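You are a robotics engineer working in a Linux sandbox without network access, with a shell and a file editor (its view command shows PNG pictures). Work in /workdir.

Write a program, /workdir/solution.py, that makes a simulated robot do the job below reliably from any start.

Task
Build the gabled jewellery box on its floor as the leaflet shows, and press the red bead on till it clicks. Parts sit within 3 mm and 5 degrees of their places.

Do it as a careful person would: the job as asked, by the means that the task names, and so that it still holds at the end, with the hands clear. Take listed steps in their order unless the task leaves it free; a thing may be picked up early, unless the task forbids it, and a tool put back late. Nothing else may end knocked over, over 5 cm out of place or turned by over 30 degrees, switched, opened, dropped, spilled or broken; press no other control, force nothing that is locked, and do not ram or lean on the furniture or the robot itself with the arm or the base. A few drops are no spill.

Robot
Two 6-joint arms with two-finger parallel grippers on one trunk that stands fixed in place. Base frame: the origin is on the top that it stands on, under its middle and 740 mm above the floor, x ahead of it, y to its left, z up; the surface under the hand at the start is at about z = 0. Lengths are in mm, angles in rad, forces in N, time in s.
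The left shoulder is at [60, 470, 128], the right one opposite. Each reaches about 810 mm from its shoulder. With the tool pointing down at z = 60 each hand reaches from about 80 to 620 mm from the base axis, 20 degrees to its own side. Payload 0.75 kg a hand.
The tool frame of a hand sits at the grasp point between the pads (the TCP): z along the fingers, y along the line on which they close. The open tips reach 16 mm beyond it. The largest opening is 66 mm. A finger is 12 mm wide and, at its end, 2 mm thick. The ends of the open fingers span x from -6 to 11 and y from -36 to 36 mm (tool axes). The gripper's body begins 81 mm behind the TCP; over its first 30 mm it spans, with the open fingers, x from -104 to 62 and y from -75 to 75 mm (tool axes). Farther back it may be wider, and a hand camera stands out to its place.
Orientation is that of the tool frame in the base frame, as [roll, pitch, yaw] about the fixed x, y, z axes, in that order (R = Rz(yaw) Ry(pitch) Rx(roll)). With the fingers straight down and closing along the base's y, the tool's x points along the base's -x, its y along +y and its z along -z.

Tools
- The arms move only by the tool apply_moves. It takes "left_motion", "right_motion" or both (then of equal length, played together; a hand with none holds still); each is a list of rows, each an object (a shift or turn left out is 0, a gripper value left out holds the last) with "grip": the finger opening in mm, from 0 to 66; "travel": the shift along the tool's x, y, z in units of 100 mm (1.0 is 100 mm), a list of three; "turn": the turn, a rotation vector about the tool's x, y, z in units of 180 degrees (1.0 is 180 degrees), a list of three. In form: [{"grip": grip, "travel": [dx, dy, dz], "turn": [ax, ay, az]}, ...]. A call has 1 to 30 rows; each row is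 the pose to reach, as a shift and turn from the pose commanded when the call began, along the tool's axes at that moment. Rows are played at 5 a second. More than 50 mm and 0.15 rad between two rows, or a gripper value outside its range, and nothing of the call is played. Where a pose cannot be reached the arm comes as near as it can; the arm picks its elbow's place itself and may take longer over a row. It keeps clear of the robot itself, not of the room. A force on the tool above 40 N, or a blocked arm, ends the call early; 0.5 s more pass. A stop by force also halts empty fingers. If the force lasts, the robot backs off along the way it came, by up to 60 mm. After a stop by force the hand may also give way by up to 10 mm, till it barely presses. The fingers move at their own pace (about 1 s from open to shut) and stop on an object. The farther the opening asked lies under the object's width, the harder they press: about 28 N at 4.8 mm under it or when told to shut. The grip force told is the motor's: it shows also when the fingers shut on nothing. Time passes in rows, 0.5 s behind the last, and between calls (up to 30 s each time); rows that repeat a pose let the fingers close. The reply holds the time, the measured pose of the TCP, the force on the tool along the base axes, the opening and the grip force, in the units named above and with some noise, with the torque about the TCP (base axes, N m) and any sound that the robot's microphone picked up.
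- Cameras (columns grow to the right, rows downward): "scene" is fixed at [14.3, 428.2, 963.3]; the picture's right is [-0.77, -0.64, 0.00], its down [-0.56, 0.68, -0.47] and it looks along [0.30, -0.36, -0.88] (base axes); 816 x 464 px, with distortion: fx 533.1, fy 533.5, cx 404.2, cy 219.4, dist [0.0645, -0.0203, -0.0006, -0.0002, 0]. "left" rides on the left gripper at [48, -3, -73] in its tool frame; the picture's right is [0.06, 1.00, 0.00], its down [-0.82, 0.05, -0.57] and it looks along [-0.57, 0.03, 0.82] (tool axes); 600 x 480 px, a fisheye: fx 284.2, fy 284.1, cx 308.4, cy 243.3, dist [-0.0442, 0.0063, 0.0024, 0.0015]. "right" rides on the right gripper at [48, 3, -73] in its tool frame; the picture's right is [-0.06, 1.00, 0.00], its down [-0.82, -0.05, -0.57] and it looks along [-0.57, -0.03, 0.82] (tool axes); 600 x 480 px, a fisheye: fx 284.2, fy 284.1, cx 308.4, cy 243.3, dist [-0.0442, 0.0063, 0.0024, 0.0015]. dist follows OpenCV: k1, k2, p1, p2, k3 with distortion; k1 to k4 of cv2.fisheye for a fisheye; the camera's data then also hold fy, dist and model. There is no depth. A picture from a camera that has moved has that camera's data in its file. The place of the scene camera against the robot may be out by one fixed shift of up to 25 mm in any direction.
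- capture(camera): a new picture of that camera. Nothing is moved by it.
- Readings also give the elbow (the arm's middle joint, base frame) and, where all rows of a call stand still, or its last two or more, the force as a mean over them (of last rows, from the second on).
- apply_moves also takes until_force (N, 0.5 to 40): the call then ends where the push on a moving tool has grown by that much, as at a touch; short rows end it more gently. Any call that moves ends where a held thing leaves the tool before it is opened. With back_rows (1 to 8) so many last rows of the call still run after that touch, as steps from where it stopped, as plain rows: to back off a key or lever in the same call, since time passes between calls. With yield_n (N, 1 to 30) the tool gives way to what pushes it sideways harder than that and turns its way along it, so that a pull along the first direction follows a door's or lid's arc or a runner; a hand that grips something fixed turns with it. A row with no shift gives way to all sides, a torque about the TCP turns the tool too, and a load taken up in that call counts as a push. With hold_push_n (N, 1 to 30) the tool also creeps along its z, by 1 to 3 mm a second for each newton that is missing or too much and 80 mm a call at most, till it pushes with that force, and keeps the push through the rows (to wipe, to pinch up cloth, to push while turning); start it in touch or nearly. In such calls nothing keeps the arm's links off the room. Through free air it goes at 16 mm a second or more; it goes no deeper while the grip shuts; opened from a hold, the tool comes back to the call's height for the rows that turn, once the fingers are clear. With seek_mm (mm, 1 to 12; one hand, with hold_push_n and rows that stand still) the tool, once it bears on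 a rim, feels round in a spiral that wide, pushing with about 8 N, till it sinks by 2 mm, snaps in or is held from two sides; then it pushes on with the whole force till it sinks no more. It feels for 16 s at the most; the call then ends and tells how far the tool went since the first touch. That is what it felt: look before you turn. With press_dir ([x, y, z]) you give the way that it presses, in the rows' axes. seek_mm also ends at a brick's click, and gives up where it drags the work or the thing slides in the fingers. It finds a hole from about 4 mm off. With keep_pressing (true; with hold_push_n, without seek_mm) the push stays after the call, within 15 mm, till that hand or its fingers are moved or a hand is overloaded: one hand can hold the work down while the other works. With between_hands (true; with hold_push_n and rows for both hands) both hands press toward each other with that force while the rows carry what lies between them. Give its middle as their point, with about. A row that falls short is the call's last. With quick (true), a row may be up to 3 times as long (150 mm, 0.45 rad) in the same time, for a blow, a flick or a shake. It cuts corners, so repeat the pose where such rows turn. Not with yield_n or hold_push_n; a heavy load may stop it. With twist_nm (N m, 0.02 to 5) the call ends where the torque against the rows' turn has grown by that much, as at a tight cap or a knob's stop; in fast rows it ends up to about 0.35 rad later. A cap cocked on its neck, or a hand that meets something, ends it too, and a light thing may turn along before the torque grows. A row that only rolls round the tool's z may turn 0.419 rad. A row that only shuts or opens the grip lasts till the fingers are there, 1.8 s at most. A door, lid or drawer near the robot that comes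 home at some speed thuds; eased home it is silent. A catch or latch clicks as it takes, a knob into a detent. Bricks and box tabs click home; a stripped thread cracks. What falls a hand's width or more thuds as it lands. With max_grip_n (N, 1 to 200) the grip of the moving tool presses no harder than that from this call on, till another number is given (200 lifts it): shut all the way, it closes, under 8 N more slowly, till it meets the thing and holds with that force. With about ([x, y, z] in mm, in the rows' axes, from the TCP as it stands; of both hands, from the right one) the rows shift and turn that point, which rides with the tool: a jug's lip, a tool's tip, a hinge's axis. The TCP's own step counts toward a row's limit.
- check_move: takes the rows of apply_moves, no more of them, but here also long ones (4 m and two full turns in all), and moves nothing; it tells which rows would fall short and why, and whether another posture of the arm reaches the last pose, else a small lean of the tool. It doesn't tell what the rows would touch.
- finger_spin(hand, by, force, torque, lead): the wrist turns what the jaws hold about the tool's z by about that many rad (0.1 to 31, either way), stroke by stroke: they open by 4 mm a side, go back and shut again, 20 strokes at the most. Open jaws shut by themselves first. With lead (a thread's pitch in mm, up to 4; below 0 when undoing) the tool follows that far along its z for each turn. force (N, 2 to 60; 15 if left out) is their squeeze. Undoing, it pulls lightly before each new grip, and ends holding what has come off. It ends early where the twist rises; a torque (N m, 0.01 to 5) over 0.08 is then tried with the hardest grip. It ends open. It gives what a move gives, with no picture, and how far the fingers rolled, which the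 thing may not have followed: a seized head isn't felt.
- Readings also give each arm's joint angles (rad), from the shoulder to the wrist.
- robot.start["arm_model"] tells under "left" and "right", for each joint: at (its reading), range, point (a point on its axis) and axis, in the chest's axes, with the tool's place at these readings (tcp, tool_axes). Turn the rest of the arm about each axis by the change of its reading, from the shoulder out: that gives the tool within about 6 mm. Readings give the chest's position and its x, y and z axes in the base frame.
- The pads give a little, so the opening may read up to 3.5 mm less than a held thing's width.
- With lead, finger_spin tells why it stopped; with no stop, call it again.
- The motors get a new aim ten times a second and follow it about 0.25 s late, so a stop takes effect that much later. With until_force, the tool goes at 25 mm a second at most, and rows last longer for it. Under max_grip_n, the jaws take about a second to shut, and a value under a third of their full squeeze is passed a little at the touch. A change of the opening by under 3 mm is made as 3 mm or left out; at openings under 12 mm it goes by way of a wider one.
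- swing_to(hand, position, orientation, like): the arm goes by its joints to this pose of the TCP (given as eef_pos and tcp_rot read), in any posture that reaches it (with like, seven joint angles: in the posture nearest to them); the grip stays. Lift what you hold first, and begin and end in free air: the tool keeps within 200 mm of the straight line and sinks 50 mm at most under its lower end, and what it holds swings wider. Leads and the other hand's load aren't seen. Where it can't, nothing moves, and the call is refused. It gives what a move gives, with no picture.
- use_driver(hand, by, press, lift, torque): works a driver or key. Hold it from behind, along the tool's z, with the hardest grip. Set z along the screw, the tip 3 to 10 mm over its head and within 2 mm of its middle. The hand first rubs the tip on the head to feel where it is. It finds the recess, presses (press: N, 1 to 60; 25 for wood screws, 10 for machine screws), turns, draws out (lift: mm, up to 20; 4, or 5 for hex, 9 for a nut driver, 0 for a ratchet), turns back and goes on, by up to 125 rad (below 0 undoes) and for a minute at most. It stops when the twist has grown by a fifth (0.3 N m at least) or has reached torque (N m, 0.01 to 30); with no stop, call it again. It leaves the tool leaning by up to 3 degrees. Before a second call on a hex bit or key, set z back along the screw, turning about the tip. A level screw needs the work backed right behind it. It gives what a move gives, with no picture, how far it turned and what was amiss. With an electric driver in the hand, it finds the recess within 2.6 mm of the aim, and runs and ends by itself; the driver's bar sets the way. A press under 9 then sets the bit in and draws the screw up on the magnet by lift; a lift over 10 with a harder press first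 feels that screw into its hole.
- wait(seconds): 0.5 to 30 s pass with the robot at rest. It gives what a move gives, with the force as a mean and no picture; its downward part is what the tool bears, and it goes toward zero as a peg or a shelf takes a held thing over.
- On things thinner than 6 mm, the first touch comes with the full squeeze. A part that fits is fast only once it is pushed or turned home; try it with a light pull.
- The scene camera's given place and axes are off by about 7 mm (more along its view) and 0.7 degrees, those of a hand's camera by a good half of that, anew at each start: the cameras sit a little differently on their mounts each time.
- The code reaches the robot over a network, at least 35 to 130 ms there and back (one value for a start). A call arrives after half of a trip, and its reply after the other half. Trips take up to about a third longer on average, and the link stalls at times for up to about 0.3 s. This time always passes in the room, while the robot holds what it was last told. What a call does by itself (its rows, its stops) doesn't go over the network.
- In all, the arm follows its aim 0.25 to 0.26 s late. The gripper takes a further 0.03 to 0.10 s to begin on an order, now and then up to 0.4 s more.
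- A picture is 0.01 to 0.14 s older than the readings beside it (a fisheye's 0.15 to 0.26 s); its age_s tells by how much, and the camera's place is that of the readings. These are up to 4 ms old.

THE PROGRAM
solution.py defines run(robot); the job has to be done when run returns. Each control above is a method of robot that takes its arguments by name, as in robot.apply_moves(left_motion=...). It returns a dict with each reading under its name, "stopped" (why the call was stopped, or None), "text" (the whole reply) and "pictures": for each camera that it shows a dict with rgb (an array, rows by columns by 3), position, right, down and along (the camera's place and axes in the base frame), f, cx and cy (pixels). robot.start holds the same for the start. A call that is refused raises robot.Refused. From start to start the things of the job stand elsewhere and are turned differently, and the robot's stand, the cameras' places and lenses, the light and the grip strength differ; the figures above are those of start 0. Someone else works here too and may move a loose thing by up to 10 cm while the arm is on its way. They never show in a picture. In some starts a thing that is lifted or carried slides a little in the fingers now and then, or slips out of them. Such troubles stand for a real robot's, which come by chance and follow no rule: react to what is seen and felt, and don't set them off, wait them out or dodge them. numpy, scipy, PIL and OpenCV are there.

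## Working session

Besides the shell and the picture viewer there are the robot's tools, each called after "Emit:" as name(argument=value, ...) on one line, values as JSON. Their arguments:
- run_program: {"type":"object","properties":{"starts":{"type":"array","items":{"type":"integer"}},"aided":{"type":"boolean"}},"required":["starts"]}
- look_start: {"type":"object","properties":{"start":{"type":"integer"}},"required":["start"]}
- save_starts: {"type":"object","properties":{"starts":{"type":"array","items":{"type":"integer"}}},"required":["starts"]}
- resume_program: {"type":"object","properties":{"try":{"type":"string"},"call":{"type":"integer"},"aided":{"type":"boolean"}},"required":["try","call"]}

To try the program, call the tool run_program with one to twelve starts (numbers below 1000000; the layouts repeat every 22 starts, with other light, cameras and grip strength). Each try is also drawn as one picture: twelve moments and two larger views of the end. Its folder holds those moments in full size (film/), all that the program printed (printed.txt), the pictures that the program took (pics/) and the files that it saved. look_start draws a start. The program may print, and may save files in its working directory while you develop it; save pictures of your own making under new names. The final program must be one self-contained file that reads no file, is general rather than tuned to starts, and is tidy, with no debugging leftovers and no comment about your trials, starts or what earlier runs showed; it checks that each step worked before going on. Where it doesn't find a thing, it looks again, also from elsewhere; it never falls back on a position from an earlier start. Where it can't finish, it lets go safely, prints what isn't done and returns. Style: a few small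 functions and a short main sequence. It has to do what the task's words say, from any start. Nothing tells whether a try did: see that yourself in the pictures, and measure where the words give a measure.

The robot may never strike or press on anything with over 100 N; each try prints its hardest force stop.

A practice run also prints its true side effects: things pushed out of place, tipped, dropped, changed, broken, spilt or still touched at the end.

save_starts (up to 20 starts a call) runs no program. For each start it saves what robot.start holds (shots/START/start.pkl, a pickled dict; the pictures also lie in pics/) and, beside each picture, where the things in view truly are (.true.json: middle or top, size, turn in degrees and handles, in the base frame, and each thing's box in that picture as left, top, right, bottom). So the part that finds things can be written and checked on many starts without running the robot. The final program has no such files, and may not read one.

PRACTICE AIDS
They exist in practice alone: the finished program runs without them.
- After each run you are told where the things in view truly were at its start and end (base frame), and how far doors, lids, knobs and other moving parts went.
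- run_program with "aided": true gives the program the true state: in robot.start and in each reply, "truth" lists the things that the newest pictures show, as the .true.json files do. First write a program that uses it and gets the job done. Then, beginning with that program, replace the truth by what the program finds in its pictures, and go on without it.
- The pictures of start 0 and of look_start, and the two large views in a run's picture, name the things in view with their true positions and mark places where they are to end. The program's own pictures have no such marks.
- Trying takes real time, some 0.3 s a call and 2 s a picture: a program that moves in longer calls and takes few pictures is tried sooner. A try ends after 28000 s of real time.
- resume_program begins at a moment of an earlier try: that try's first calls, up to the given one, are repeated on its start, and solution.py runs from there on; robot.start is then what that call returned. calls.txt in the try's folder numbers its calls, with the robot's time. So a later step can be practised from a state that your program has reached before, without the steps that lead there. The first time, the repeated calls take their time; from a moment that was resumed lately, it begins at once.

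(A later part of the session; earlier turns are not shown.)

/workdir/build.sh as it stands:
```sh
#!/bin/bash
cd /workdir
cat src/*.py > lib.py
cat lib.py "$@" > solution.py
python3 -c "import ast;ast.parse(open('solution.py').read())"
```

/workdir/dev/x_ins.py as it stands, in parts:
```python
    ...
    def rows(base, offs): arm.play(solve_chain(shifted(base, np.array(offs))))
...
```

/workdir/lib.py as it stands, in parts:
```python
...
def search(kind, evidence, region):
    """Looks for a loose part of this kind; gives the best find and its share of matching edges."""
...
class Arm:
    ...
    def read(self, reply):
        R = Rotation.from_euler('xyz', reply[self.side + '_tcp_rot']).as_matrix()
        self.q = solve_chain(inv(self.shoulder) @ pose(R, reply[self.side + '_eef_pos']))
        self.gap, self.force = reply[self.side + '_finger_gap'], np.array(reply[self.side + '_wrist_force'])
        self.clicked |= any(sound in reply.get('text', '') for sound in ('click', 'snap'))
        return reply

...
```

```bash
cd /workdir && cat dev/hook.py
```

```text
# ================================================================ development hooks
import pickle, time, os, sys, traceback
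np.set_printoptions(precision=2, suppress=True, linewidth=220)
DEV = dict(n=0, t=0, k=0, log=[]); TRUTH = []
LOG = open('log.txt', 'w')
def say(*a):
    print('%4d %5.0f' % (DEV['n'], DEV['t']), *a, file=LOG, flush=True)
def fmt(x, d=1): return '[' + ' '.join('%.*f' % (d, v) for v in x) + ']'
def dpose(A, B):
    """B against A in world axes"""
    return fmt(B[:3, 3] - A[:3, 3]) + fmt(np.degrees(Rotation.from_matrix(B[:3, :3] @ A[:3, :3].T).as_rotvec()))
class Spy:
    def __init__(s, robot): s._r = robot; s.start = robot.start; s.Refused = robot.Refused
    def __getattr__(s, name):
        f = getattr(s._r, name)
        def call(**kw):
            try: r = f(**kw)
            except Exception as e:
                say('REFUSED', name, e); raise
            DEV['n'] += 1; DEV['t'] = r.get('t', DEV['t'])
            extra = [l for l in r['text'].split('\n') if not any(l.startswith(p) for p in ('t:', 'left_', 'right_', 'chest'))]
            if name != 'capture' and (r['stopped'] or any(w in l for l in extra for w in ('reach', 'sound', 'heard', 'click', 'thud', 'left the', 'short', 'touch', 'slid', 'push'))): say('   >>', name, r['stopped'], ' | '.join(extra)[:400])
            if r.get('truth'): DEV['truth'] = r['truth']; TRUTH.append((DEV['n'], r['truth']))
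            return r
        return call
def wrap(cls, name, after=None, before=None):
    f = getattr(cls, name)
    def g(*a, **k):
        b = before(*a, **k) if before else None
        r = f(*a, **k)
        if after: after(r, b, *a, **k)
        return r
    setattr(cls, name, g)
def keep(tag, views, parts):
    DEV['k'] += 1
    rec = dict(tag=tag, n=DEV['n'], parts=[(p.kind, p.T) for p in parts], views=[dict(rgb=cv2.imencode('.png', v.rgb.astype(np.uint8))[1], focus=v.focus, centre=v.centre, lens=v.lens, T=v.T, expected=v.expected, spread=v.spread, size=v.size, side=v.arm.side, q=v.q,
          hands=[(h.shape is PALM, h.T) for h in v.hands], edges={k: v.edges[k] for k in ('found', 'good', 'owner') if k in v.edges} if hasattr(v, 'edges') else {}) for v in views])
    return rec
_locate = Workshop.locate
def locate(self, part, views, frame, spread, supports={}):
    T0 = part.T; before = [(p.kind, p.T) for p in self.parts]; q = -1
    try:
        q = _locate(self, part, views, frame, spread, supports); return q
    finally:
        rec = keep('locate', views, self.parts); rec.update(part=self.parts.index(part), before=before, frame=frame, spread=spread, supports=[self.parts.index(p) for p in supports], props=list(supports.values()), fixed=[self.parts.index(p) for p in self.fixed])
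        pickle.dump(rec, open('v%03d.pkl' % DEV['k'], 'wb'))
        step = DEV.get('step'); G = step.goals[gap_between(part.T, step.goals)[1].argmin()] if step else part.T
        near = step and step.kind == part.kind and norm((G - part.T)[:2, 3]) < 40
        say('  v%03d %s q%.2f' % (DEV['k'], part.kind, q), 'd%.1f/%.1f' % gap_between(T0, part.T), ('OFF ' + fmt(-step.misses(part, step.offset() @ G).mean(0) - step.depth * Z) + dpose(G, part.T).split(']')[1] + ']') if near else '', ' '.join('%.2f/%.1f' % (v.match, gap_between(v.expected, v.T)[0]) for v in views))
Workshop.locate = locate
def _slid(r, b, arm, T, *a, **k): say('    slide', arm.side[0], 'miss', dpose(T, arm.tool()), 'F', fmt(arm.force, 0), 'gap %.1f' % arm.gap)
def _shifted(r, b, arm, way, *a, **k): say('    shift', arm.side[0], fmt(way), 'miss', dpose(shifted(b, way), arm.tool()), 'F', fmt(arm.force, 0))
wrap(Arm, 'follow', lambda r, b, arm, P, *a: _slid(r, b, arm, P[-1])); wrap(Arm, 'stir', lambda r, b, arm, d, rad: say('    stir', fmt(d), 'F', fmt(arm.force, 0))); wrap(Arm, 'sink', lambda r, b, arm, d: say('    sink', fmt(d), 'F', fmt(arm.force, 0)))
wrap(Arm, 'grip', lambda r, b, arm, o: say('    grip', arm.side[0], o, 'gap %.1f' % arm.gap, 'moved', dpose(b, arm.tool())), lambda arm, o: arm.tool())
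def _describe(T):
    z = T[:3, 2]; return 'az%.0f t%.0f' % (np.degrees(np.arctan2(z[1], z[0])), np.degrees(np.arccos(min(1, -z[2]))))
def _plan(self, p, step):
    g = p.grasp
    say('PLAN', p.purpose, p.part.kind, p.arm.side, 'from', 'hand' if p.arm.load else 'OTHER' if self.holder() else fmt(p.part.middle(), 0) + ' ' + _describe(p.part.T @ g.start), 'pad', fmt(apply(g.held, PAD[None])[0], 0), 'SCOOP %.0f' % gap_between(g.start, g.held)[1] if g.opening == SCOOP else '',
        '' if p.goal is None else '-> ' + fmt(new_part(p.part.kind, p.goal).middle(), 0) + ' ' + _describe(p.goal @ g.held), 'cost %.2f' % p.cost, 'cpu %.0f' % time.process_time())
wrap(Workshop, 'carry_out', None, _plan)
wrap(Workshop, 'examine', lambda r, b, self, arm, step: say('EXAMINED pad', fmt(apply(arm.grasp, PAD[None])[0], 0), 'change %.1f/%.1f' % gap_between(b @ pose(p=PAD), arm.grasp @ pose(p=PAD))), lambda self, arm, step: arm.grasp)
wrap(Workshop, 'watch', lambda r, b, self, arm, *a: say('  watch', fmt(self.other(arm).camera()[:3, 3], 0), _describe(self.other(arm).tool())))
def _found(r, b, self, views):
    pickle.dump(dict(keep('survey', views, self.parts), truth=TRUTH[-14:], fixed=[self.parts.index(p) for p in self.fixed], before=[(p.kind, p.T) for p in b]), open('survey%03d.pkl' % DEV['k'], 'wb'))
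    say('found', DEV['k'], ' '.join('%s%s%s' % (p.kind, fmt(p.middle(), 0), fmt(p.T[2, :3])) for p in self.parts if p not in b), 'missing', self.missing(), 'cpu %.0f' % time.process_time())
wrap(Arm, 'bear', lambda r, b, arm, f: say('    bear', f, 'F', fmt(arm.force, 0), 'moved', dpose(b, arm.tool()), 'gap %.1f' % arm.gap, arm.clicked), lambda arm, f: arm.tool())
_search = search
def search(kind, evidence, spots):
    part, q = _search(kind, evidence, spots)
    if len(evidence.views) < 5:
        pickle.dump(dict(keep('inspect', evidence.views, evidence.parts + [part]), part=len(evidence.parts), truth=TRUTH[-3:]), open('v%03d.pkl' % DEV['k'], 'wb'))
        say('  v%03d INSPECT' % DEV['k'], kind, 'q%.2f' % q, fmt(part.middle()), 'up', fmt(part.T[2, :3], 2), 'gain', fmt([evidence.gain(new_part(kind, part.T @ T)) for T in [pose(), *TWINS.get(kind, ())]], 0), 'cpu %.0f' % time.process_time())
    return part, q
wrap(Workshop, 'find_missing', _found, lambda self, views: list(self.parts))
def _stop(t):
    if STOP and not 'left the tool' in str(t): raise RuntimeError(t)
wrap(Workshop, 'recover', None, lambda self, t, step: (say('TROUBLE', repr(t)[:100], ' <- '.join(f.name for f in traceback.extract_tb(t.__traceback__)[::-1] if f.name not in ('g', 'build', 'work_on')), fmt(self.arms[0].tool()[:3, 3], 0), fmt(self.arms[1].tool()[:3, 3], 0)), _stop(t)))
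def snapshot(shop, steps, k, name=None):
    ix = lambda p: None if p not in shop.parts else shop.parts.index(p)
    pickle.dump(dict(n=DEV['n'], k=k, parts=[(p.kind, p.T) for p in shop.parts], fixed=[ix(p) for p in shop.fixed], steps=[ix(s.part) for s in steps], seats=[s.seat for s in steps], unsure=[ix(p) for p in shop.unsure if p in shop.parts],
                     arms=[{a: ix(v) if a == 'load' else v for a, v in arm.__dict__.items() if a != 'robot'} for arm in shop.arms]), open(name or 'state%02d.pkl' % k, 'wb'))
    if not name: say('STEP', k, steps[k].kind if k < len(steps) else 'end')
def restore(robot, path):
    s = pickle.load(open(path, 'rb')); shop = Workshop.__new__(Workshop); shop.arms = []
    shop.parts = [new_part(*p) for p in s['parts']]; shop.fixed = [shop.parts[i] for i in s['fixed']]; shop.landmarks = shop.fixed
    shop.unsure = {shop.parts[i] for i in s['unsure']} if 'unsure' in s else {p for p in shop.parts if p not in shop.fixed and p.kind in ('insert', 'panel', 'beam', 'bead')}
    for d in s['arms']:
        arm = Arm.__new__(Arm); arm.__dict__.update(dict(clicked=False, pushing=False, opening=66, setbacks=0, bias=0, tries=[]), **d); arm.robot = robot; arm.mirror = np.array([-arm.sign, 1, 1, -arm.sign, 1, -arm.sign]); shop.arms.append(arm)
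        arm.load = None if arm.load is None else shop.parts[arm.load]
    steps = instructions()
    for step, i in zip(steps, s['steps']): step.part = None if i is None else shop.parts[i]
    for k, step in enumerate(steps): step.seat = s['seats'][k] if 'seats' in s else step.part and step.part.T
    DEV['n'] = s['n']
    return shop, steps
class Enough(Exception): pass
def _work(self, step):
    k = DEV['steps'].index(step)
    if k >= LAST: snapshot(self, DEV['steps'], k); raise Enough
    if DEV.get('step') is not step: snapshot(self, DEV['steps'], k); DEV['step'] = step
    elif step.efforts > 3: snapshot(self, DEV['steps'], k, 'act%04d.pkl' % DEV['n'])
    if step.efforts > MOST: raise Enough
wrap(Workshop, 'work_on', None, _work)
wrap(Workshop, 'calibrate', lambda views, b, self: say('calibrated', ['%.2f' % v.match for v in views], 'cpu %.0f' % time.process_time()))
_build, _run = build, run
def build(shop, steps):
    DEV['steps'] = steps; _build(shop, steps); snapshot(shop, steps, len(steps))
def failed(e): say(' <- '.join('%s:%d' % (f.name, f.lineno) for f in traceback.extract_tb(e.__traceback__)[::-1]), repr(e)); print('FAILED', DEV['n'], repr(e))
def run(robot):
    robot = Spy(robot)
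    try:
        if RESUME: build(*restore(robot, RESUME))
        else: _run(robot)
        print('calls', DEV['n'], DEV['t'])
    except Exception as e: failed(e)
def _roof(r, b, self, part, *a):
    if self.landmarks is not self.fixed:
        beam = DEV['steps'][14]; say('      ROOF', dpose(beam.nearest_goal(beam.part.T), beam.part.T))
wrap(Workshop, 'locate', _roof)
```

```bash
cd /workdir && grep -E "STEP|TROUBLE|PLAN" runs/048_start44/log.txt | cut -c1-170; cat runs/048_start44/printed.txt | cut -c1-200 | head
```

```text
  46    66 STEP 0 post
  46    66 PLAN seat post left from [-79 382 60] az-90 t65 pad [0 0 52]  -> [41 -80 64] az-90 t65 cost 0.14 cpu 106
  89   140 STEP 1 post
  89   140 PLAN seat post left from [-21 382 60] az0 t50 pad [0 0 64]  -> [-41 -80 64] az-90 t50 cost 0.21 cpu 110
 133   194 STEP 2 post
 133   194 PLAN seat post left from [95 382 60] az-90 t45 pad [0 0 64]  -> [41 80 64] az-0 t45 cost 0.18 cpu 116
 172   237 STEP 3 post
 172   237 PLAN seat post left from [37 382 60] az90 t10 pad [0 0 52]  -> [-41 80 64] az-90 t10 cost 0.33 cpu 121
 213   284 STEP 4 long wall
 213   284 PLAN seat long wall right from [-75 -205 50] az90 t30 pad [0 0 60]  -> [41 0 66] az90 t30 cost 0.03 cpu 128
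 269   339 STEP 5 long wall
 269   339 PLAN seat long wall right from [-133 -205 50] az90 t5 pad [0 0 60]  -> [-41 0 66] az90 t5 cost 0.03 cpu 136
 331   403 STEP 6 short wall
 331   403 PLAN seat short wall right from [-75 -352 50] az-90 t20 pad [0 0 60]  -> [0 80 66] az-0 t20 cost 1.39 cpu 145
 434   511 STEP 7 short wall
 434   511 PLAN seat short wall right from [-133 -352 50] az-90 t20 pad [0 0 60]  -> [0 -80 66] az-0 t20 cost 0.73 cpu 160
 498   576 STEP 8 insert
 511   596 PLAN seat insert right from [53 -199 38] az161 t5 pad [0 0 42]  -> [0 0 54] az90 t5 cost 0.29 cpu 179
 576   676 STEP 9 frame
 588   694 PLAN seat frame left from [73 240 24] az-90 t50 pad [0 0 19]  -> [0 0 116] az-90 t50 cost 0.03 cpu 205
 631   751 STEP 10 gable
 631   751 PLAN seat gable right from [70 -352 44] az90 t70 pad [0 0 28]  -> [0 62 138] az-0 t70 cost 0.88 cpu 217
1004  1221 STEP 11 gable
1004  1221 PLAN seat gable right from [-5 -352 44] az0 t0 pad [0 0 28]  -> [0 -62 138] az0 t0 cost 0.57 cpu 305
1049  1276 STEP 12 panel
1073  1321 PLAN put down panel left from [-36 240 25] az-180 t10 pad [3 0 16]  -> [-30 225 24] az30 t10 cost 0.71 cpu 341
1100  1370 PLAN seat panel right from [-31 224 25] az30 t55 pad [3 0 16]  -> [34 -0 143] az-0 t10 cost 0.34 cpu 352
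1143  1431 STEP 13 panel
1143  1431 PLAN seat panel left from [-157 242 25] az166 t5 pad [3 0 16]  -> [-34 0 143] az0 t50 cost 0.81 cpu 364
1185  1486 STEP 14 beam
1199  1508 PLAN seat beam right from [-220 -123 11] az109 t5 pad [0 0 11]  -> [0 0 170] az90 t5 cost 0.97 cpu 384
1251  1583 STEP 15 bead
1262  1601 PLAN seat bead left from [-135 382 20] az-90 t30 pad [0 0 12]  -> [0 0 180] az-60 t30 cost 1.48 cpu 402
1329  1699 PLAN press bead right from [0 -1 179] az45 t15 pad [-2 -0 24]  -> [0 -1 179] az45 t15 cost 0.63 cpu 425
1348  1725 STEP 16 end
The box is built and its bead is pressed on.
calls 1386 1768.8
```

```bash
cd /workdir && SKIP="grip|slide|shift|bear" W=130 dev/lg 048_start44 10 10 | head -150
```

```text
631 STEP 10 gable
631 PLAN seat gable right from [70 -352 44] az90 t70 pad [0 0 28]  -> [0 62 138] az-0 t70 cost 0.88 cpu 217
637 v120 q0.72 d0.3/0.6  0.74/0.4
641 REFUSED swing_to it found no way there; nothing moved
646 watch [72 193 277] az-120 t35
649 v121 q0.66 d2.3/2.0 [-1.6 0.3 24.3][-0.9 1.9 -0.6] 0.71/1.4 0.70/0.7
653 v122 q0.63 d0.3/0.5 [-0.7 -0.5 14.9][0.0 0.3 -0.3] 0.74/1.3 0.71/0.5
657 v123 q0.64 d0.5/0.6 [0.2 -0.7 3.6][0.0 0.9 -0.5] 0.70/0.3 0.69/0.2
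658 sink [-0.0 -0.0 -8.6] F [0 1 2]
661 v124 q0.59 d0.3/0.7 [-0.0 -0.7 -5.9][0.1 1.6 -0.9] 0.64/0.4 0.67/0.2
662 sink [-0.6 -0.2 -8.0] F [-0 1 3]
665 v125 q0.65 d0.6/0.5 [-0.0 -1.1 -10.4][-0.1 1.1 -1.1] 0.71/0.8 0.68/0.2
666 sink [-1.0 -0.1 -8.1] F [-1 1 9]
669 v126 q0.63 d0.2/0.3 [0.1 -1.1 -10.7][0.2 0.4 -0.9] 0.72/0.9 0.65/0.3
671 stir [-2.0 0.3 -0.0] F [-0 1 6]
674 v127 q0.59 d0.5/0.5 [0.3 -1.2 -10.7][-0.3 -0.1 -0.9] 0.68/0.8 0.66/0.3
675 sink [-1.2 -0.1 -6.0] F [1 1 10]
678 v128 q0.60 d0.1/0.1 [0.3 -1.1 -10.8][0.2 -0.4 -1.2] 0.70/0.8 0.68/0.3
679 stir [-1.5 0.4 -0.0] F [-1 1 10]
682 v129 q0.71 d0.3/0.2 [-0.2 -1.1 -11.1][-0.0 -0.8 -1.3] 0.75/0.6 0.69/0.3
683 sink [-0.9 -0.3 -6.0] F [-1 1 12]
686 v130 q0.68 d0.1/0.3 [-0.2 -1.2 -11.2][0.4 -1.3 -1.5] 0.77/0.8 0.68/0.3
687 stir [-1.1 0.2 -0.0] F [0 -2 12]
690 v131 q0.71 d0.5/0.9 [-0.7 -1.2 -11.8][0.4 -2.4 -1.5] 0.74/0.7 0.67/0.4
694 v132 q0.64 d0.4/0.2 [-4.2 -1.9 -11.4][-0.9 -0.0 -2.1] 0.71/0.7 0.67/0.5
698 v133 q0.75 d1.5/2.1 [-3.4 1.8 23.8][1.3 -2.1 0.0] 0.75/1.3 0.73/0.4
702 v134 q0.71 d0.7/0.3 [-0.6 -0.6 3.1][0.3 -0.1 0.1] 0.69/0.5 0.72/0.4
703 sink [-0.0 -0.0 -8.1] F [-1 0 4]
706 v135 q0.68 d1.2/1.4 [0.9 0.7 -1.4][1.3 -1.2 0.8] 0.68/0.4 0.70/0.5
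707 stir [-1.2 -1.3 -0.5] F [-1 -1 0]
710 v136 q0.70 d0.5/0.7 [-0.2 -0.5 -11.1][0.9 -1.5 0.7] 0.66/0.5 0.69/0.7
711 sink [-0.7 0.6 -7.4] F [-1 -0 2]
714 v137 q0.73 d0.4/0.5 [-0.1 -0.3 -10.9][1.5 -2.3 0.8] 0.67/0.8 0.70/0.7
715 stir [-0.9 0.8 -0.0] F [-1 -2 4]
718 v138 q0.71 d0.4/0.1 [0.1 -0.1 -11.0][1.4 -2.7 0.9] 0.67/0.7 0.68/0.5
719 sink [-1.1 -0.4 -6.0] F [-0 -0 6]
722 v139 q0.70 d0.1/0.1 [0.3 -0.1 -11.0][1.8 -2.8 0.8] 0.66/0.9 0.69/0.5
723 stir [-1.4 -0.3 -0.0] F [-1 1 6]
726 v140 q0.73 d0.3/0.4 [0.3 -0.1 -11.2][1.6 -3.8 0.9] 0.70/0.6 0.68/0.6
727 sink [-1.1 -0.6 -6.0] F [0 3 10]
730 v141 q0.75 d0.1/0.1 [0.3 0.0 -11.3][2.0 -4.0 0.8] 0.71/0.8 0.69/0.6
731 stir [-1.3 -0.3 -0.0] F [-0 -1 9]
734 v142 q0.73 d0.1/0.3 [0.2 -0.1 -11.4][1.9 -4.3 0.7] 0.73/0.8 0.69/0.4
738 v143 q0.62 d1.5/0.4 [-2.4 -1.0 -8.5][0.7 -2.4 0.7] 0.61/0.9 0.68/0.8
742 v144 q0.78 d0.7/0.5 [-4.0 1.3 18.6][1.4 0.2 0.9] 0.70/0.9 0.74/0.5
746 v145 q0.67 d0.2/0.0 [-0.7 -1.7 12.5][0.1 -0.1 -0.0] 0.69/0.8 0.71/0.4
750 v146 q0.69 d0.3/0.4 [0.5 -1.2 4.2][0.2 0.2 0.0] 0.71/0.6 0.73/0.3
751 sink [-0.0 -0.0 -9.2] F [-1 1 2]
754 v147 q0.64 d0.3/1.1 [0.9 -0.7 -5.6][0.4 -0.7 0.4] 0.66/0.3 0.70/0.2
755 sink [-1.3 0.1 -8.0] F [-1 3 4]
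758 v148 q0.64 d0.4/0.3 [1.1 -0.4 -10.4][0.9 -1.2 0.1] 0.64/0.7 0.70/0.2
759 sink [-1.8 0.0 -8.1] F [0 2 9]
762 v149 q0.62 d0.3/0.1 [1.1 -0.2 -10.6][1.4 -1.9 0.1] 0.63/0.8 0.69/0.4
764 stir [-2.5 0.1 -0.0] F [0 1 7]
767 v150 q0.59 d0.2/1.5 [0.9 -0.2 -10.7][1.2 -3.5 0.2] 0.62/0.5 0.70/0.5
768 sink [-1.6 -0.2 -6.0] F [-1 1 9]
771 v151 q0.62 d0.1/0.3 [0.9 -0.1 -10.8][1.6 -3.3 0.1] 0.64/0.6 0.71/0.6
772 stir [-1.9 0.1 -0.0] F [1 1 8]
775 v152 q0.63 d0.5/0.3 [0.6 -0.1 -10.9][1.5 -3.4 0.2] 0.64/0.9 0.68/0.2
776 sink [-1.0 -0.2 -6.0] F [1 2 12]
779 v153 q0.67 d0.0/0.2 [0.4 -0.1 -11.0][1.7 -3.6 -0.1] 0.64/0.9 0.69/0.2
780 stir [-0.8 0.3 -0.0] F [-1 -0 12]
783 v154 q0.63 d1.5/1.7 [0.2 -0.1 -12.1][1.5 -5.4 -0.3] 0.62/0.7 0.69/0.2
787 v155 q0.69 d0.6/0.4 [-2.3 -1.3 -12.8][-0.2 -3.2 -0.3] 0.65/0.6 0.70/0.8
791 v156 q0.69 d0.1/0.1 [-5.4 2.5 19.3][1.3 -0.4 1.0] 0.67/0.7 0.73/0.2
795 v157 q0.61 d0.4/0.2 [0.4 -0.7 10.6][-0.0 0.1 0.0] 0.61/0.5 0.70/0.0
799 v158 q0.68 d0.2/0.1 [0.1 -0.2 4.6][-0.1 0.3 -0.2] 0.69/0.8 0.72/0.1
800 sink [-0.0 -0.0 -9.6] F [0 1 3]
803 v159 q0.66 d0.6/2.0 [0.2 -0.5 -6.5][0.2 -1.5 0.7] 0.68/0.2 0.67/0.5
804 sink [-0.5 -0.6 -8.0] F [-1 1 5]
807 v160 q0.67 d0.4/1.0 [0.7 -0.3 -10.7][0.7 -1.1 0.6] 0.66/0.6 0.71/0.2
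808 sink [-1.3 -0.7 -7.8] F [-1 3 9]
811 v161 q0.64 d0.1/0.2 [0.9 -0.3 -11.0][1.1 -1.8 0.5] 0.65/0.7 0.71/0.2
812 stir [-2.2 -0.5 -0.0] F [-0 1 8]
815 v162 q0.67 d0.3/1.2 [0.5 -0.5 -11.5][1.0 -3.3 0.7] 0.66/0.5 0.70/0.3
816 sink [-1.5 -0.4 -6.0] F [-1 2 12]
819 v163 q0.67 d0.3/0.4 [0.3 -0.5 -11.5][1.3 -3.2 0.4] 0.66/0.7 0.68/0.3
820 stir [-1.6 -0.0 -0.0] F [-0 -3 10]
823 v164 q0.68 d1.0/0.9 [0.3 -0.5 -11.8][1.1 -4.3 0.3] 0.68/0.6 0.70/0.1
824 sink [-1.0 -0.4 -6.0] F [-1 1 14]
827 v165 q0.68 d0.1/0.3 [0.2 -0.6 -11.9][1.2 -4.5 -0.0] 0.67/0.7 0.69/0.2
828 stir [-1.1 0.1 -0.0] F [1 4 14]
831 v166 q0.72 d1.7/1.0 [0.1 -0.6 -12.4][1.2 -5.6 -0.2] 0.67/0.7 0.70/0.3
835 v167 q0.59 d2.2/5.1 [-2.4 -1.2 -15.1][-0.2 1.9 0.5] 0.65/1.1 0.71/1.9
839 v168 q0.70 d0.7/0.9 [-7.3 0.1 17.8][1.6 0.7 0.4] 0.68/0.4 0.73/0.3
843 v169 q0.64 d0.3/0.2 [-0.7 0.0 10.1][-0.2 -0.1 0.1] 0.71/0.7 0.71/0.3
847 v170 q0.66 d0.3/0.1 [0.3 -0.6 3.4][-0.0 -0.1 0.0] 0.69/0.5 0.72/0.5
848 sink [-0.0 -0.0 -8.4] F [-1 0 2]
851 v171 q0.67 d0.5/0.5 [0.3 -1.1 -5.8][-0.1 -0.3 0.4] 0.67/0.1 0.71/0.5
852 sink [-0.0 0.2 -8.0] F [-1 1 4]
855 v172 q0.64 d0.3/0.4 [0.3 -0.7 -10.7][0.3 -0.5 0.0] 0.66/0.2 0.70/0.4
856 sink [-0.4 -0.3 -7.8] F [-1 -0 8]
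859 v173 q0.64 d0.2/0.5 [1.0 -0.6 -11.0][0.6 -1.7 0.5] 0.62/0.6 0.72/0.1
860 stir [-2.0 -0.2 -0.0] F [-1 2 8]
863 v174 q0.58 d0.6/0.6 [0.5 -0.5 -11.0][0.7 -2.2 0.0] 0.61/0.5 0.68/0.0
864 sink [-0.9 -0.4 -6.0] F [-0 0 10]
867 v175 q0.58 d0.4/0.6 [0.1 -0.3 -10.9][1.2 -2.9 -0.1] 0.64/0.4 0.67/0.2
868 stir [-0.7 -0.3 -0.0] F [-0 -0 11]
871 v176 q0.67 d0.6/0.4 [0.4 -0.3 -11.1][1.1 -3.6 0.2] 0.64/0.6 0.69/0.2
872 sink [-1.0 -0.8 -6.0] F [0 3 13]
875 v177 q0.71 d0.2/0.2 [0.2 -0.3 -11.3][1.3 -3.6 0.1] 0.66/0.7 0.69/0.3
876 stir [-0.9 -0.3 -0.0] F [-1 -1 13]
879 v178 q0.70 d1.1/1.8 [0.2 -0.5 -12.2][1.2 -5.5 0.0] 0.65/0.8 0.70/0.2
883 v179 q0.65 d0.8/0.6 [-2.3 -0.8 -13.0][0.3 -2.5 -0.6] 0.62/0.5 0.69/0.8
887 v180 q0.69 d0.7/0.7 [-3.3 -3.1 16.9][0.6 -1.0 0.7] 0.62/0.4 0.72/0.2
891 v181 q0.69 d0.4/0.1 [0.3 -0.8 3.1][0.1 0.0 0.4] 0.65/0.5 0.71/0.2
892 sink [-0.0 -0.0 -8.1] F [-2 2 2]
895 v182 q0.67 d0.4/0.3 [0.5 -0.8 -6.1][0.3 -0.2 0.5] 0.66/0.2 0.69/0.2
896 sink [-0.5 -0.0 -8.0] F [0 2 4]
899 v183 q0.66 d0.2/0.2 [0.6 -0.7 -10.8][0.5 -0.6 0.6] 0.68/0.4 0.69/0.1
900 sink [-0.9 0.0 -7.7] F [-2 1 8]
903 v184 q0.62 d0.2/0.1 [1.0 -0.5 -11.0][0.9 -1.6 0.7] 0.65/0.7 0.70/0.3
904 stir [-2.5 0.1 -0.0] F [1 1 8]
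907 v185 q0.66 d0.5/0.4 [1.0 -0.4 -11.1][0.9 -2.0 0.7] 0.63/0.4 0.70/0.1
908 sink [-1.5 -0.3 -6.0] F [-0 2 11]
911 v186 q0.62 d0.1/0.0 [0.9 -0.2 -11.2][1.4 -2.3 0.5] 0.64/0.5 0.71/0.2
912 stir [-1.8 0.0 -0.0] F [-0 1 10]
915 v187 q0.67 d0.5/1.4 [0.7 -0.3 -11.6][1.3 -4.0 0.6] 0.67/0.7 0.68/0.1
916 sink [-1.3 -0.4 -6.0] F [1 1 14]
919 v188 q0.71 d0.1/0.3 [0.7 -0.4 -11.7][1.4 -4.3 0.3] 0.67/0.7 0.70/0.1
920 stir [-1.5 0.0 -0.0] F [-0 0 13]
923 v189 q0.72 d0.6/1.3 [0.3 -0.4 -12.2][1.4 -5.8 0.3] 0.66/0.6 0.69/0.1
927 v190 q0.72 d0.8/0.2 [-1.8 -1.2 -13.2][0.1 -3.6 -0.0] 0.68/0.7 0.69/1.1
931 v191 q0.70 d0.5/0.2 [-6.1 1.5 16.9][1.0 0.3 0.4] 0.67/0.4 0.74/0.2
935 v192 q0.72 d0.3/0.3 [-0.4 2.3 10.8][1.1 0.4 0.3] 0.67/0.5 0.72/0.3
939 v193 q0.65 d0.3/0.4 [-0.4 0.6 2.8][1.0 0.0 0.3] 0.64/0.3 0.70/0.3
940 sink [-0.0 -0.0 -7.8] F [-0 1 5]
943 v194 q0.63 d0.5/0.2 [-0.0 1.1 -1.2][1.1 -0.3 0.4] 0.66/0.3 0.69/0.1
944 stir [-0.3 -1.7 -0.5] F [1 1 1]
947 v195 q0.64 d0.5/0.3 [0.6 -0.7 -10.4][0.8 0.2 0.4] 0.69/0.5 0.70/0.4
948 sink [-0.5 1.7 -8.0] F [-1 -2 4]
951 v196 q0.69 d0.1/0.3 [1.0 -0.4 -10.6][1.2 -0.4 0.6] 0.69/0.5 0.70/0.2
952 stir [-1.0 1.4 -0.0] F [-0 -0 4]
955 v197 q0.66 d0.5/0.7 [1.4 0.1 -10.4][1.3 -1.4 0.8] 0.68/0.3 0.69/0.2
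956 sink [-1.6 -0.9 -6.0] F [0 2 8]
959 v198 q0.68 d0.1/0.1 [1.5 0.1 -10.6][1.6 -1.6 0.9] 0.67/0.5 0.70/0.2
960 stir [-2.2 -0.8 -0.0] F [1 -0 7]
963 v199 q0.69 d0.6/0.2 [1.4 -0.1 -11.0][2.0 -2.2 0.9] 0.67/0.5 0.71/0.1
964 sink [-1.3 -0.6 -6.0] F [0 3 10]
967 v200 q0.67 d0.2/0.3 [1.3 0.0 -11.0][2.1 -2.6 0.7] 0.66/0.6 0.70/0.1
968 stir [-1.4 -0.3 -0.0] F [0 -1 9]
971 v201 q0.71 d0.4/1.8 [0.4 -0.4 -11.6][2.0 -4.5 0.8] 0.65/0.5 0.69/0.3
975 v202 q0.67 d1.1/0.7 [-1.9 -0.6 -9.9][1.0 -1.8 0.6] 0.70/0.7 0.71/1.1
979 v203 q0.66 d0.5/0.3 [-6.1 0.2 20.0][1.4 0.1 0.6] 0.65/0.4 0.73/0.1
983 v204 q0.67 d0.2/0.1 [-0.6 -1.4 10.6][0.0 -0.2 0.2] 0.68/0.4 0.72/0.3
987 v205 q0.69 d0.2/0.2 [0.2 -0.8 4.4][0.1 -0.2 0.2] 0.63/0.3 0.71/0.2
988 sink [-0.0 -0.0 -9.4] F [1 2 3]
991 v206 q0.68 d0.5/0.5 [-0.1 -0.7 -6.7][0.2 0.1 -0.2] 0.67/0.3 0.69/0.3
992 sink [0.1 0.4 -8.0] F [-0 1 3]
995 v207 q0.67 d0.6/0.4 [-1.2 -0.5 -13.2][0.1 0.4 -0.3] 0.70/0.4 0.69/0.3
```

```bash
cd /workdir && cat > dev/t61.py <<'E'
import re,glob,sys
for f in sorted(glob.glob('/workdir/runs/04[2-9]_*/log.txt')):
    L=open(f).read().split('\n'); k=-1; rows={}
    for l in L:
        m=re.search(r' STEP (\d+)',l)
        if m: k=int(m.group(1))
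        if k in(10,11): rows.setdefault(k,[]).append(l)
    for k,ls in rows.items():
        plan=[l for l in ls if 'PLAN seat' in l]
        if not plan: continue
        p=re.search(r'gable (\w+).*-> \[.*\] (az\S+ t\d+)',plan[-1])
        offs=[tuple(map(float,re.search(r'OFF \[([^\]]*)\]',l).group(1).split())) for l in ls if 'OFF [' in l]
        stuck=[o for o in offs if -11.8<o[2]<-9.8]
        first=next((o for o in offs if o[2]<-12.8),None)
        pre=[o for o in offs if -8<o[2]<-3]
        print(f.split('/')[-2],k,p.group(1)[0],p.group(2),'n',len(offs),'stuck',len(stuck),'pre',pre[:1],'stuckx',[o[0] for o in stuck[:5]],'in',first,'last',offs[-1] if offs else None)
E
python3 dev/t61.py | cut -c1-170
```

```text
042_start19 10 r az-0 t70 n 8 stuck 0 pre [(0.1, -0.3, -6.0)] stuckx [] in (-0.5, -0.3, -13.5) last (0.9, 1.0, -16.4)
042_start19 11 r az0 t0 n 8 stuck 0 pre [(-0.8, -0.4, -5.5)] stuckx [] in (-0.2, 0.5, -17.1) last (-0.0, 0.5, -16.9)
042_start22 10 r az-0 t70 n 7 stuck 1 pre [(0.1, -0.3, -4.4)] stuckx [-1.8] in (-0.6, -0.1, -16.4) last (0.3, 0.1, -17.3)
042_start22 11 r az0 t0 n 8 stuck 0 pre [(-0.0, -0.8, -6.8)] stuckx [] in (0.6, -0.0, -13.3) last (0.4, 0.2, -17.0)
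042_start23 10 r az-0 t70 n 15 stuck 6 pre [(0.3, -0.4, -4.0)] stuckx [1.2, 1.6, 1.3, 1.5, 1.1] in (-1.4, -0.0, -16.7) last (-0.1, 0.1, -17.2)
042_start23 11 r az0 t0 n 8 stuck 0 pre [(0.0, -0.9, -4.1)] stuckx [] in (0.3, -0.6, -17.3) last (0.4, -0.1, -17.0)
042_start25 10 r az-0 t65 n 9 stuck 1 pre [(-0.0, -0.3, -5.0)] stuckx [-0.2] in (-0.4, 0.2, -15.9) last (0.6, -0.0, -17.1)
042_start25 11 r az0 t0 n 9 stuck 0 pre [(0.2, -1.3, -4.9)] stuckx [] in (0.4, -1.0, -13.0) last (0.6, 0.2, -17.3)
042_start26 10 r az-0 t65 n 7 stuck 0 pre [(-0.6, -0.8, -5.7)] stuckx [] in (-0.8, -0.6, -16.0) last (0.3, -0.1, -17.2)
042_start26 11 r az0 t0 n 8 stuck 1 pre [(-0.7, -0.2, -4.3)] stuckx [0.2] in (-0.3, 0.5, -17.2) last (-0.6, 0.4, -16.9)
043_start0 10 r az-0 t70 n 14 stuck 6 pre [(0.7, -0.2, -5.0)] stuckx [1.0, 1.9, 1.1, 1.2, -0.7] in None last (2.6, 0.5, -12.0)
043_start13 10 r az-0 t70 n 8 stuck 0 pre [(0.1, -0.5, -4.9)] stuckx [] in (-1.1, -1.1, -13.4) last (0.9, 0.5, -17.1)
043_start13 11 r az0 t0 n 8 stuck 0 pre [] stuckx [] in (0.3, -0.0, -17.2) last (-0.1, -0.2, -17.3)
043_start4 10 r az-0 t65 n 8 stuck 0 pre [(-1.0, -0.7, -4.4)] stuckx [] in (-0.6, -0.6, -13.3) last (0.4, -0.3, -17.2)
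043_start4 11 r az0 t0 n 8 stuck 1 pre [(-0.6, -0.2, -3.8)] stuckx [0.0] in (-0.5, 0.1, -17.0) last (-0.6, 0.4, -17.0)
044_start27 10 r az-0 t70 n 7 stuck 1 pre [(-0.8, -0.5, -3.6)] stuckx [-0.9] in (-1.4, -0.8, -16.0) last (0.0, -0.5, -17.4)
044_start27 11 r az0 t0 n 9 stuck 0 pre [(0.2, -0.7, -5.0)] stuckx [] in (-0.3, -0.7, -13.0) last (0.2, -0.1, -17.0)
044_start28 10 r az-0 t65 n 9 stuck 0 pre [(-0.0, -0.5, -5.6)] stuckx [] in (-0.2, -0.3, -13.5) last (-0.1, -0.4, -17.3)
044_start28 11 r az0 t0 n 8 stuck 1 pre [(-0.1, -0.9, -4.3)] stuckx [-0.0] in (0.6, -0.0, -17.1) last (0.4, 0.0, -17.1)
044_start29 10 r az-0 t70 n 7 stuck 0 pre [(0.1, -0.3, -5.1)] stuckx [] in (-0.6, -0.5, -13.3) last (-0.0, -0.3, -17.4)
044_start29 11 r az0 t0 n 7 stuck 0 pre [(-0.0, -0.2, -3.8)] stuckx [] in (-0.7, -0.1, -16.4) last (-0.6, -0.4, -17.1)
044_start30 10 r az-0 t70 n 7 stuck 1 pre [(0.5, -1.2, -4.5)] stuckx [-0.9] in (-0.0, -0.7, -16.8) last (0.3, -0.6, -17.3)
044_start30 11 r az0 t0 n 9 stuck 0 pre [(-0.5, -0.7, -5.2)] stuckx [] in (0.1, -0.3, -17.7) last (0.1, 0.5, -17.4)
044_start31 10 r az-0 t70 n 7 stuck 0 pre [(-0.2, -0.4, -5.6)] stuckx [] in (-0.8, -0.6, -13.3) last (-0.4, -0.4, -17.5)
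044_start31 11 r az0 t0 n 8 stuck 0 pre [(0.7, 0.2, -4.6)] stuckx [] in (-0.3, 0.5, -16.6) last (-0.5, 0.4, -17.0)
044_start32 10 r az-0 t65 n 9 stuck 1 pre [(-0.3, -0.6, -3.4)] stuckx [-0.1] in (0.1, -0.3, -17.1) last (0.2, -0.5, -17.3)
044_start32 11 r az0 t0 n 8 stuck 0 pre [(-0.2, -0.5, -5.1)] stuckx [] in (-0.2, -1.0, -13.2) last (-0.2, -0.4, -17.1)
046_start1 10 r az-0 t65 n 8 stuck 0 pre [(-0.6, -0.8, -4.6)] stuckx [] in (-0.9, -0.6, -16.2) last (0.3, -0.2, -17.4)
046_start1 11 r az180 t10 n 9 stuck 0 pre [(-0.8, -0.6, -4.0)] stuckx [] in (-0.0, -0.2, -16.5) last (-0.4, -0.1, -17.3)
046_start16 10 r az-0 t65 n 9 stuck 0 pre [(0.7, -0.9, -4.7)] stuckx [] in (0.2, -0.7, -17.4) last (0.3, -0.6, -17.5)
046_start16 11 r az0 t0 n 8 stuck 0 pre [(0.2, -0.7, -5.4)] stuckx [] in (-0.3, -1.2, -14.4) last (0.8, 0.7, -16.8)
047_start33 10 r az-0 t70 n 33 stuck 12 pre [(0.8, -0.6, -5.8)] stuckx [1.1, 2.0, 0.8, 1.1, 1.0] in (-2.2, -1.4, -13.4) last (0.2, -0.3, -17.3)
047_start33 11 r az0 t0 n 8 stuck 0 pre [(-0.5, -0.9, -5.2)] stuckx [] in (-0.5, -1.0, -13.2) last (0.7, -0.4, -17.2)
047_start35 10 r az-0 t70 n 7 stuck 0 pre [(-0.0, -0.3, -5.9)] stuckx [] in (-0.5, -0.5, -13.5) last (0.3, 0.9, -16.4)
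047_start35 11 r az0 t0 n 9 stuck 0 pre [(-0.2, -0.7, -4.9)] stuckx [] in (-0.3, -0.3, -17.4) last (-0.6, 0.1, -17.0)
047_start36 10 r az-0 t65 n 8 stuck 0 pre [(-0.5, -0.7, -5.6)] stuckx [] in (-0.5, -1.0, -14.0) last (0.2, -0.5, -17.2)
047_start36 11 r az0 t0 n 8 stuck 0 pre [(0.0, -0.6, -4.4)] stuckx [] in (0.4, -0.7, -13.7) last (0.1, -0.8, -17.1)
047_start37 10 r az-0 t65 n 25 stuck 10 pre [(-0.1, -0.4, -4.5)] stuckx [1.2, 0.5, 1.8, 1.4, 0.3] in (-1.9, -0.7, -16.9) last (-0.6, 0.2, -17.3)
047_start37 11 r az0 t0 n 8 stuck 0 pre [(0.1, -1.1, -4.8)] stuckx [] in (0.5, -0.6, -13.7) last (0.6, 0.3, -16.9)
047_start38 10 r az-0 t70 n 8 stuck 0 pre [(1.1, -0.7, -4.4)] stuckx [] in (0.1, -0.6, -12.9) last (0.1, -0.9, -17.3)
047_start38 11 r az0 t0 n 8 stuck 1 pre [(-0.9, -1.0, -4.2)] stuckx [-0.2] in (-0.3, -0.3, -16.6) last (-0.7, 0.4, -17.0)
047_start39 10 r az-0 t65 n 13 stuck 6 pre [(0.5, -0.4, -5.1)] stuckx [0.7, 0.7, 0.6, 0.6, 0.2] in (-2.4, -0.8, -17.0) last (-0.8, -0.7, -17.4)
047_start39 11 r az0 t0 n 8 stuck 0 pre [(-0.2, 0.2, -3.6)] stuckx [] in (-0.9, -0.4, -16.7) last (-0.8, 0.4, -17.0)
047_start40 10 r az-0 t70 n 7 stuck 0 pre [(-0.1, -0.2, -5.4)] stuckx [] in (0.1, -0.6, -14.4) last (0.4, -0.5, -17.3)
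047_start40 11 r az0 t0 n 9 stuck 0 pre [(0.3, 0.0, -4.8)] stuckx [] in (-0.5, 0.3, -16.3) last (-0.1, -0.2, -16.8)
047_start41 10 r az-0 t65 n 13 stuck 6 pre [(0.4, -0.6, -4.9)] stuckx [0.5, 1.4, 0.8, 0.8, 0.4] in (-1.7, -0.2, -16.9) last (-0.6, 0.1, -17.1)
047_start41 11 r az0 t0 n 8 stuck 0 pre [(0.3, -0.7, -4.9)] stuckx [] in (0.1, -1.3, -13.3) last (-0.4, -0.6, -16.7)
048_start44 10 r az-0 t70 n 89 stuck 44 pre [(-0.0, -0.7, -5.9)] stuckx [-0.0, 0.1, 0.3, 0.3, -0.2] in (-2.4, -1.2, -15.1) last (0.1, 0.4, -17.3)
048_start44 11 r az0 t0 n 8 stuck 0 pre [(-0.4, -0.2, -4.6)] stuckx [] in (0.0, -0.3, -13.2) last (-0.6, 0.5, -17.1)
048_start45 10 r az-0 t70 n 8 stuck 0 pre [(0.3, -0.6, -6.0)] stuckx [] in (-0.2, -0.8, -14.2) last (0.4, -0.9, -17.2)
048_start45 11 r az0 t0 n 8 stuck 0 pre [(-0.5, 0.1, -5.2)] stuckx [] in (-0.3, -0.1, -16.5) last (-0.5, 0.3, -17.1)
048_start48 10 r az-0 t65 n 7 stuck 0 pre [(0.4, -0.4, -4.7)] stuckx [] in (-0.8, -0.8, -13.9) last (0.2, -0.4, -17.2)
048_start48 11 r az0 t0 n 9 stuck 0 pre [(-1.2, -0.3, -7.0)] stuckx [] in (1.3, 0.3, -13.2) last (-0.9, 0.4, -17.1)
048_start52 10 r az-0 t65 n 7 stuck 0 pre [(-0.0, -0.4, -5.0)] stuckx [] in (-0.2, -0.6, -13.5) last (0.3, -0.3, -17.3)
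048_start52 11 r az0 t0 n 7 stuck 0 pre [(-0.3, -0.3, -4.6)] stuckx [] in (-1.2, -1.0, -13.0) last (-0.1, -0.5, -17.2)
048_start56 10 r az-0 t70 n 8 stuck 0 pre [(-0.6, -1.2, -4.3)] stuckx [] in (-0.7, -0.9, -16.3) last (0.5, -0.6, -17.2)
048_start56 11 r az0 t0 n 9 stuck 0 pre [(-0.2, -0.9, -5.7)] stuckx [] in (-0.3, -1.0, -13.3) last (0.0, -0.1, -17.1)
```

```bash
cd /workdir && SKIP="grip|shift|bear" W=130 dev/lg 047_start39 10 10 | head -40;  SKIP="grip|shift|bear" W=130 dev/lg 047_start37 10 10 | sed -n 8,60p
```

```text
648 STEP 10 gable
648 PLAN seat gable right from [70 -352 44] az-90 t65 pad [0 0 28]  -> [0 62 138] az-0 t65 cost 0.88 cpu 267
654 v111 q0.77 d0.4/0.2  0.65/0.4
655 slide r miss [-0.2 -1.3 -1.8][-0.0 0.2 0.2] F [0 1 3] gap 15.9
656 slide r miss [-0.1 -0.2 -0.8][-0.2 0.2 0.3] F [-3 -3 2] gap 15.9
658 slide r miss [-1.1 0.5 1.3][-0.1 -0.4 -0.5] F [0 -1 -4] gap 4.2
662 watch [82 209 244] az-120 t45
665 v112 q0.71 d1.5/0.6 [-3.7 2.8 28.7][-0.1 0.7 -0.1] 0.72/0.4 0.75/0.9
669 v113 q0.65 d0.5/0.3 [-2.0 4.0 18.4][0.2 -0.5 0.3] 0.62/0.4 0.74/0.9
673 v114 q0.63 d0.3/0.1 [-0.5 -1.0 10.6][0.2 -0.6 0.1] 0.65/0.3 0.75/0.8
677 v115 q0.67 d0.5/0.6 [0.4 0.4 3.1][0.0 0.1 0.1] 0.65/0.5 0.75/1.1
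678 sink [-0.0 -0.0 -8.1] F [1 2 3]
681 v116 q0.69 d0.3/0.5 [0.5 -0.4 -5.1][-0.1 0.4 -0.4] 0.63/0.3 0.75/1.0
682 sink [-0.6 -0.5 -8.0] F [-0 0 3]
685 v117 q0.68 d0.3/0.6 [0.7 -0.5 -10.1][0.4 -0.4 -0.3] 0.57/0.6 0.74/1.2
686 sink [-1.1 -0.5 -8.4] F [-1 1 7]
689 v118 q0.65 d0.3/0.2 [0.7 -0.5 -10.4][0.8 -1.1 -0.5] 0.61/0.7 0.72/1.3
691 stir [-1.9 -0.3 -0.0] F [0 0 6]
694 v119 q0.63 d0.4/0.1 [0.6 -0.7 -10.6][0.5 -1.3 -0.4] 0.64/0.4 0.72/1.0
695 sink [-1.1 -0.1 -6.0] F [0 1 8]
698 v120 q0.64 d0.2/0.4 [0.6 -0.5 -10.6][1.0 -1.6 -0.8] 0.65/0.5 0.72/1.1
699 stir [-1.2 0.3 -0.0] F [0 -0 8]
702 v121 q0.62 d0.4/0.8 [0.2 -0.7 -10.7][0.4 -1.5 -1.1] 0.64/0.5 0.74/1.1
703 sink [-0.8 -0.4 -6.0] F [-0 0 13]
706 v122 q0.59 d0.4/0.6 [0.3 -0.8 -10.9][0.7 -2.0 -1.1] 0.66/0.6 0.73/1.1
707 stir [-0.9 0.3 -0.0] F [1 1 9]
710 v123 q0.74 d1.6/3.5 [-2.4 -0.8 -17.0][0.4 1.7 -1.6] 0.72/0.6 0.74/0.9
712 slide r miss [-2.9 -2.5 -18.6][-1.1 2.0 -0.4] F [1 0 -4] gap 17.2
715 v124 q0.75 d0.8/0.5 [-0.8 -0.7 -17.4][-0.4 0.1 -0.2] 0.68/0.6 0.76/1.0
594 v108 q0.72 d1.3/1.3 [-3.1 2.2 28.2][-0.0 1.2 -0.6] 0.70/0.8 0.73/0.4
598 v109 q0.62 d0.0/0.4 [-3.7 4.9 18.0][0.2 0.1 0.3] 0.65/0.7 0.73/0.7
602 v110 q0.57 d1.1/1.3 [-1.3 -0.6 10.4][0.2 1.2 0.6] 0.67/0.9 0.69/0.4
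606 v111 q0.52 d0.4/0.1 [-0.4 0.1 2.6][0.0 0.0 -0.0] 0.65/1.0 0.68/0.7
607 sink [-0.0 -0.0 -7.6] F [-1 1 2]
610 v112 q0.50 d0.2/0.2 [-0.1 -0.4 -4.5][0.1 0.2 -0.0] 0.64/0.7 0.67/0.5
611 sink [-0.3 -0.5 -8.0] F [-0 0 5]
614 v113 q0.49 d1.3/1.1 [0.9 -0.6 -9.8][0.4 0.7 -0.3] 0.59/0.5 0.65/0.7
615 sink [-1.7 -0.3 -8.7] F [-0 1 9]
618 v114 q0.49 d0.4/0.5 [1.2 -0.8 -10.0][0.6 -0.4 -0.6] 0.60/0.8 0.65/1.1
620 stir [-3.2 -0.0 -0.0] F [0 0 6]
623 v115 q0.51 d0.3/0.5 [0.5 -1.2 -10.1][0.1 -0.3 -1.0] 0.60/0.7 0.68/0.8
624 sink [-1.1 0.1 -6.0] F [-1 -0 8]
627 v116 q0.59 d1.4/2.7 [1.8 -0.5 -10.9][0.9 -3.0 -0.7] 0.60/0.6 0.69/0.9
628 stir [-2.7 0.1 -0.0] F [-0 -1 9]
631 v117 q0.68 d0.7/1.5 [1.4 -0.9 -11.7][0.6 -4.9 -0.9] 0.63/0.5 0.72/0.7
632 sink [-1.7 -0.0 -6.0] F [0 -1 13]
635 v118 q0.66 d0.3/0.4 [1.2 -0.9 -11.9][0.9 -5.2 -1.2] 0.64/0.4 0.72/0.7
636 stir [-2.1 0.5 -0.0] F [2 1 12]
639 v119 q0.73 d0.4/0.1 [0.7 -0.9 -12.0][0.9 -5.6 -1.3] 0.69/0.3 0.73/0.5
640 slide r miss [-3.9 -2.7 -21.8][-1.7 2.4 -0.4] F [0 -0 -3] gap 4.2
643 v120 q0.73 d1.2/0.5 [-2.2 -1.5 -12.7][-0.4 -3.3 -1.7] 0.64/0.9 0.76/0.5
647 v121 q0.57 d0.8/0.2 [-7.4 1.7 18.2][1.2 -0.3 0.8] 0.61/0.7 0.71/0.5
651 v122 q0.61 d0.2/0.1 [0.1 -0.4 10.6][-0.2 0.2 -0.3] 0.62/0.5 0.72/0.4
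655 v123 q0.62 d0.4/0.0 [0.2 -0.1 2.4][-0.3 0.2 -0.3] 0.67/0.9 0.71/0.4
656 sink [-0.0 -0.0 -7.4] F [-1 0 4]
659 v124 q0.64 d0.3/0.4 [0.5 0.4 -1.2][-0.2 -0.6 -0.1] 0.67/0.9 0.72/0.6
660 stir [-0.9 -1.0 -0.5] F [0 0 1]
663 v125 q0.65 d0.7/0.5 [0.3 -1.1 -10.1][-0.2 -0.1 -0.2] 0.64/0.7 0.74/0.7
664 sink [-0.9 1.2 -8.0] F [-1 0 3]
667 v126 q0.68 d0.4/0.2 [0.5 -0.8 -10.7][0.4 -0.4 -0.1] 0.62/0.4 0.74/0.8
668 stir [-1.7 1.3 -0.0] F [-0 -1 5]
671 v127 q0.64 d0.5/0.3 [0.9 -0.5 -10.8][0.2 -1.3 0.1] 0.61/0.3 0.69/0.9
672 sink [-1.8 -0.3 -6.0] F [0 3 6]
675 v128 q0.63 d0.4/0.2 [0.6 -0.6 -10.9][0.6 -1.5 -0.0] 0.58/0.1 0.69/0.8
676 stir [-2.0 0.2 -0.0] F [1 1 7]
679 v129 q0.62 d0.3/0.4 [0.1 -0.8 -11.2][0.5 -2.1 -0.0] 0.60/0.2 0.72/0.7
680 sink [-1.2 -0.2 -6.0] F [0 2 10]
683 v130 q0.60 d0.2/0.2 [-0.1 -0.8 -11.3][0.8 -2.4 -0.3] 0.62/0.2 0.70/0.7
684 stir [-1.2 0.2 -0.0] F [1 0 6]
687 v131 q0.66 d1.5/3.5 [-1.9 -0.7 -16.9][0.5 1.4 -0.3] 0.65/0.7 0.72/0.6
689 slide r miss [-1.5 -1.3 -11.2][-0.8 0.9 -0.3] F [1 -0 -4] gap 17.2
692 v132 q0.69 d0.6/0.3 [-0.6 0.2 -17.3][0.2 0.1 0.4] 0.63/0.4 0.71/0.7
```

```bash
cd /workdir && cat dev/ed.py; ./build.sh; awk 'length>120{n++} length>130{m++} END{print n, m}' solution.py; python3 -m pyflakes solution.py 2>&1 | head; python3 -m pycodestyle --version; python3 - <<'E'
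import ast,re,collections
src=open('/workdir/solution.py').read(); t=ast.parse(src)
names=collections.Counter(re.findall(r'[A-Za-z_]\w*',src))
for n in ast.walk(t):
    if isinstance(n,(ast.FunctionDef,ast.ClassDef)) and names[n.name]<2: print('unused',n.name)
    if isinstance(n,ast.Assign):
        for x in ast.walk(n.targets[0]):
            if isinstance(x,ast.Name) and names[x.id]<2: print('unused var',x.id)
            if isinstance(x,ast.Attribute) and names[x.attr]<2: print('unused attr',x.attr)
L=sorted(((n.end_lineno-n.lineno+1,n.name) for n in ast.walk(t) if isinstance(n,ast.FunctionDef)),reverse=True); print(len(L),L[:12])
E
awk 'length>120{print FILENAME":"FNR": "length}' src/*.py | wc -l
```

```text
def sub(path, old, new, count=1):
    path='/workdir/src/'+{'geom':'10_geom','kit':'20_kit','vis':'30_vision','arm':'40_arm','plan':'50_plan','work':'60_work','main':'90_main'}[path]+'.py'
    s=open(path).read(); assert old in s, (path, old); open(path,'w').write(s.replace(old,new,count))
30 3
python3.13: No module named pyflakes
unused run
238 [(41, 'fit'), (29, 'lower'), (27, 'put_in'), (25, 'find_edges'), (23, 'search'), (23, 'locate'), (21, 'take'), (21, '__init__'), (19, 'reach_for'), (19, 'expected_edges'), (19, 'enter'), (18, 'recover')]
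30
python3.13: No module named pycodestyle
```

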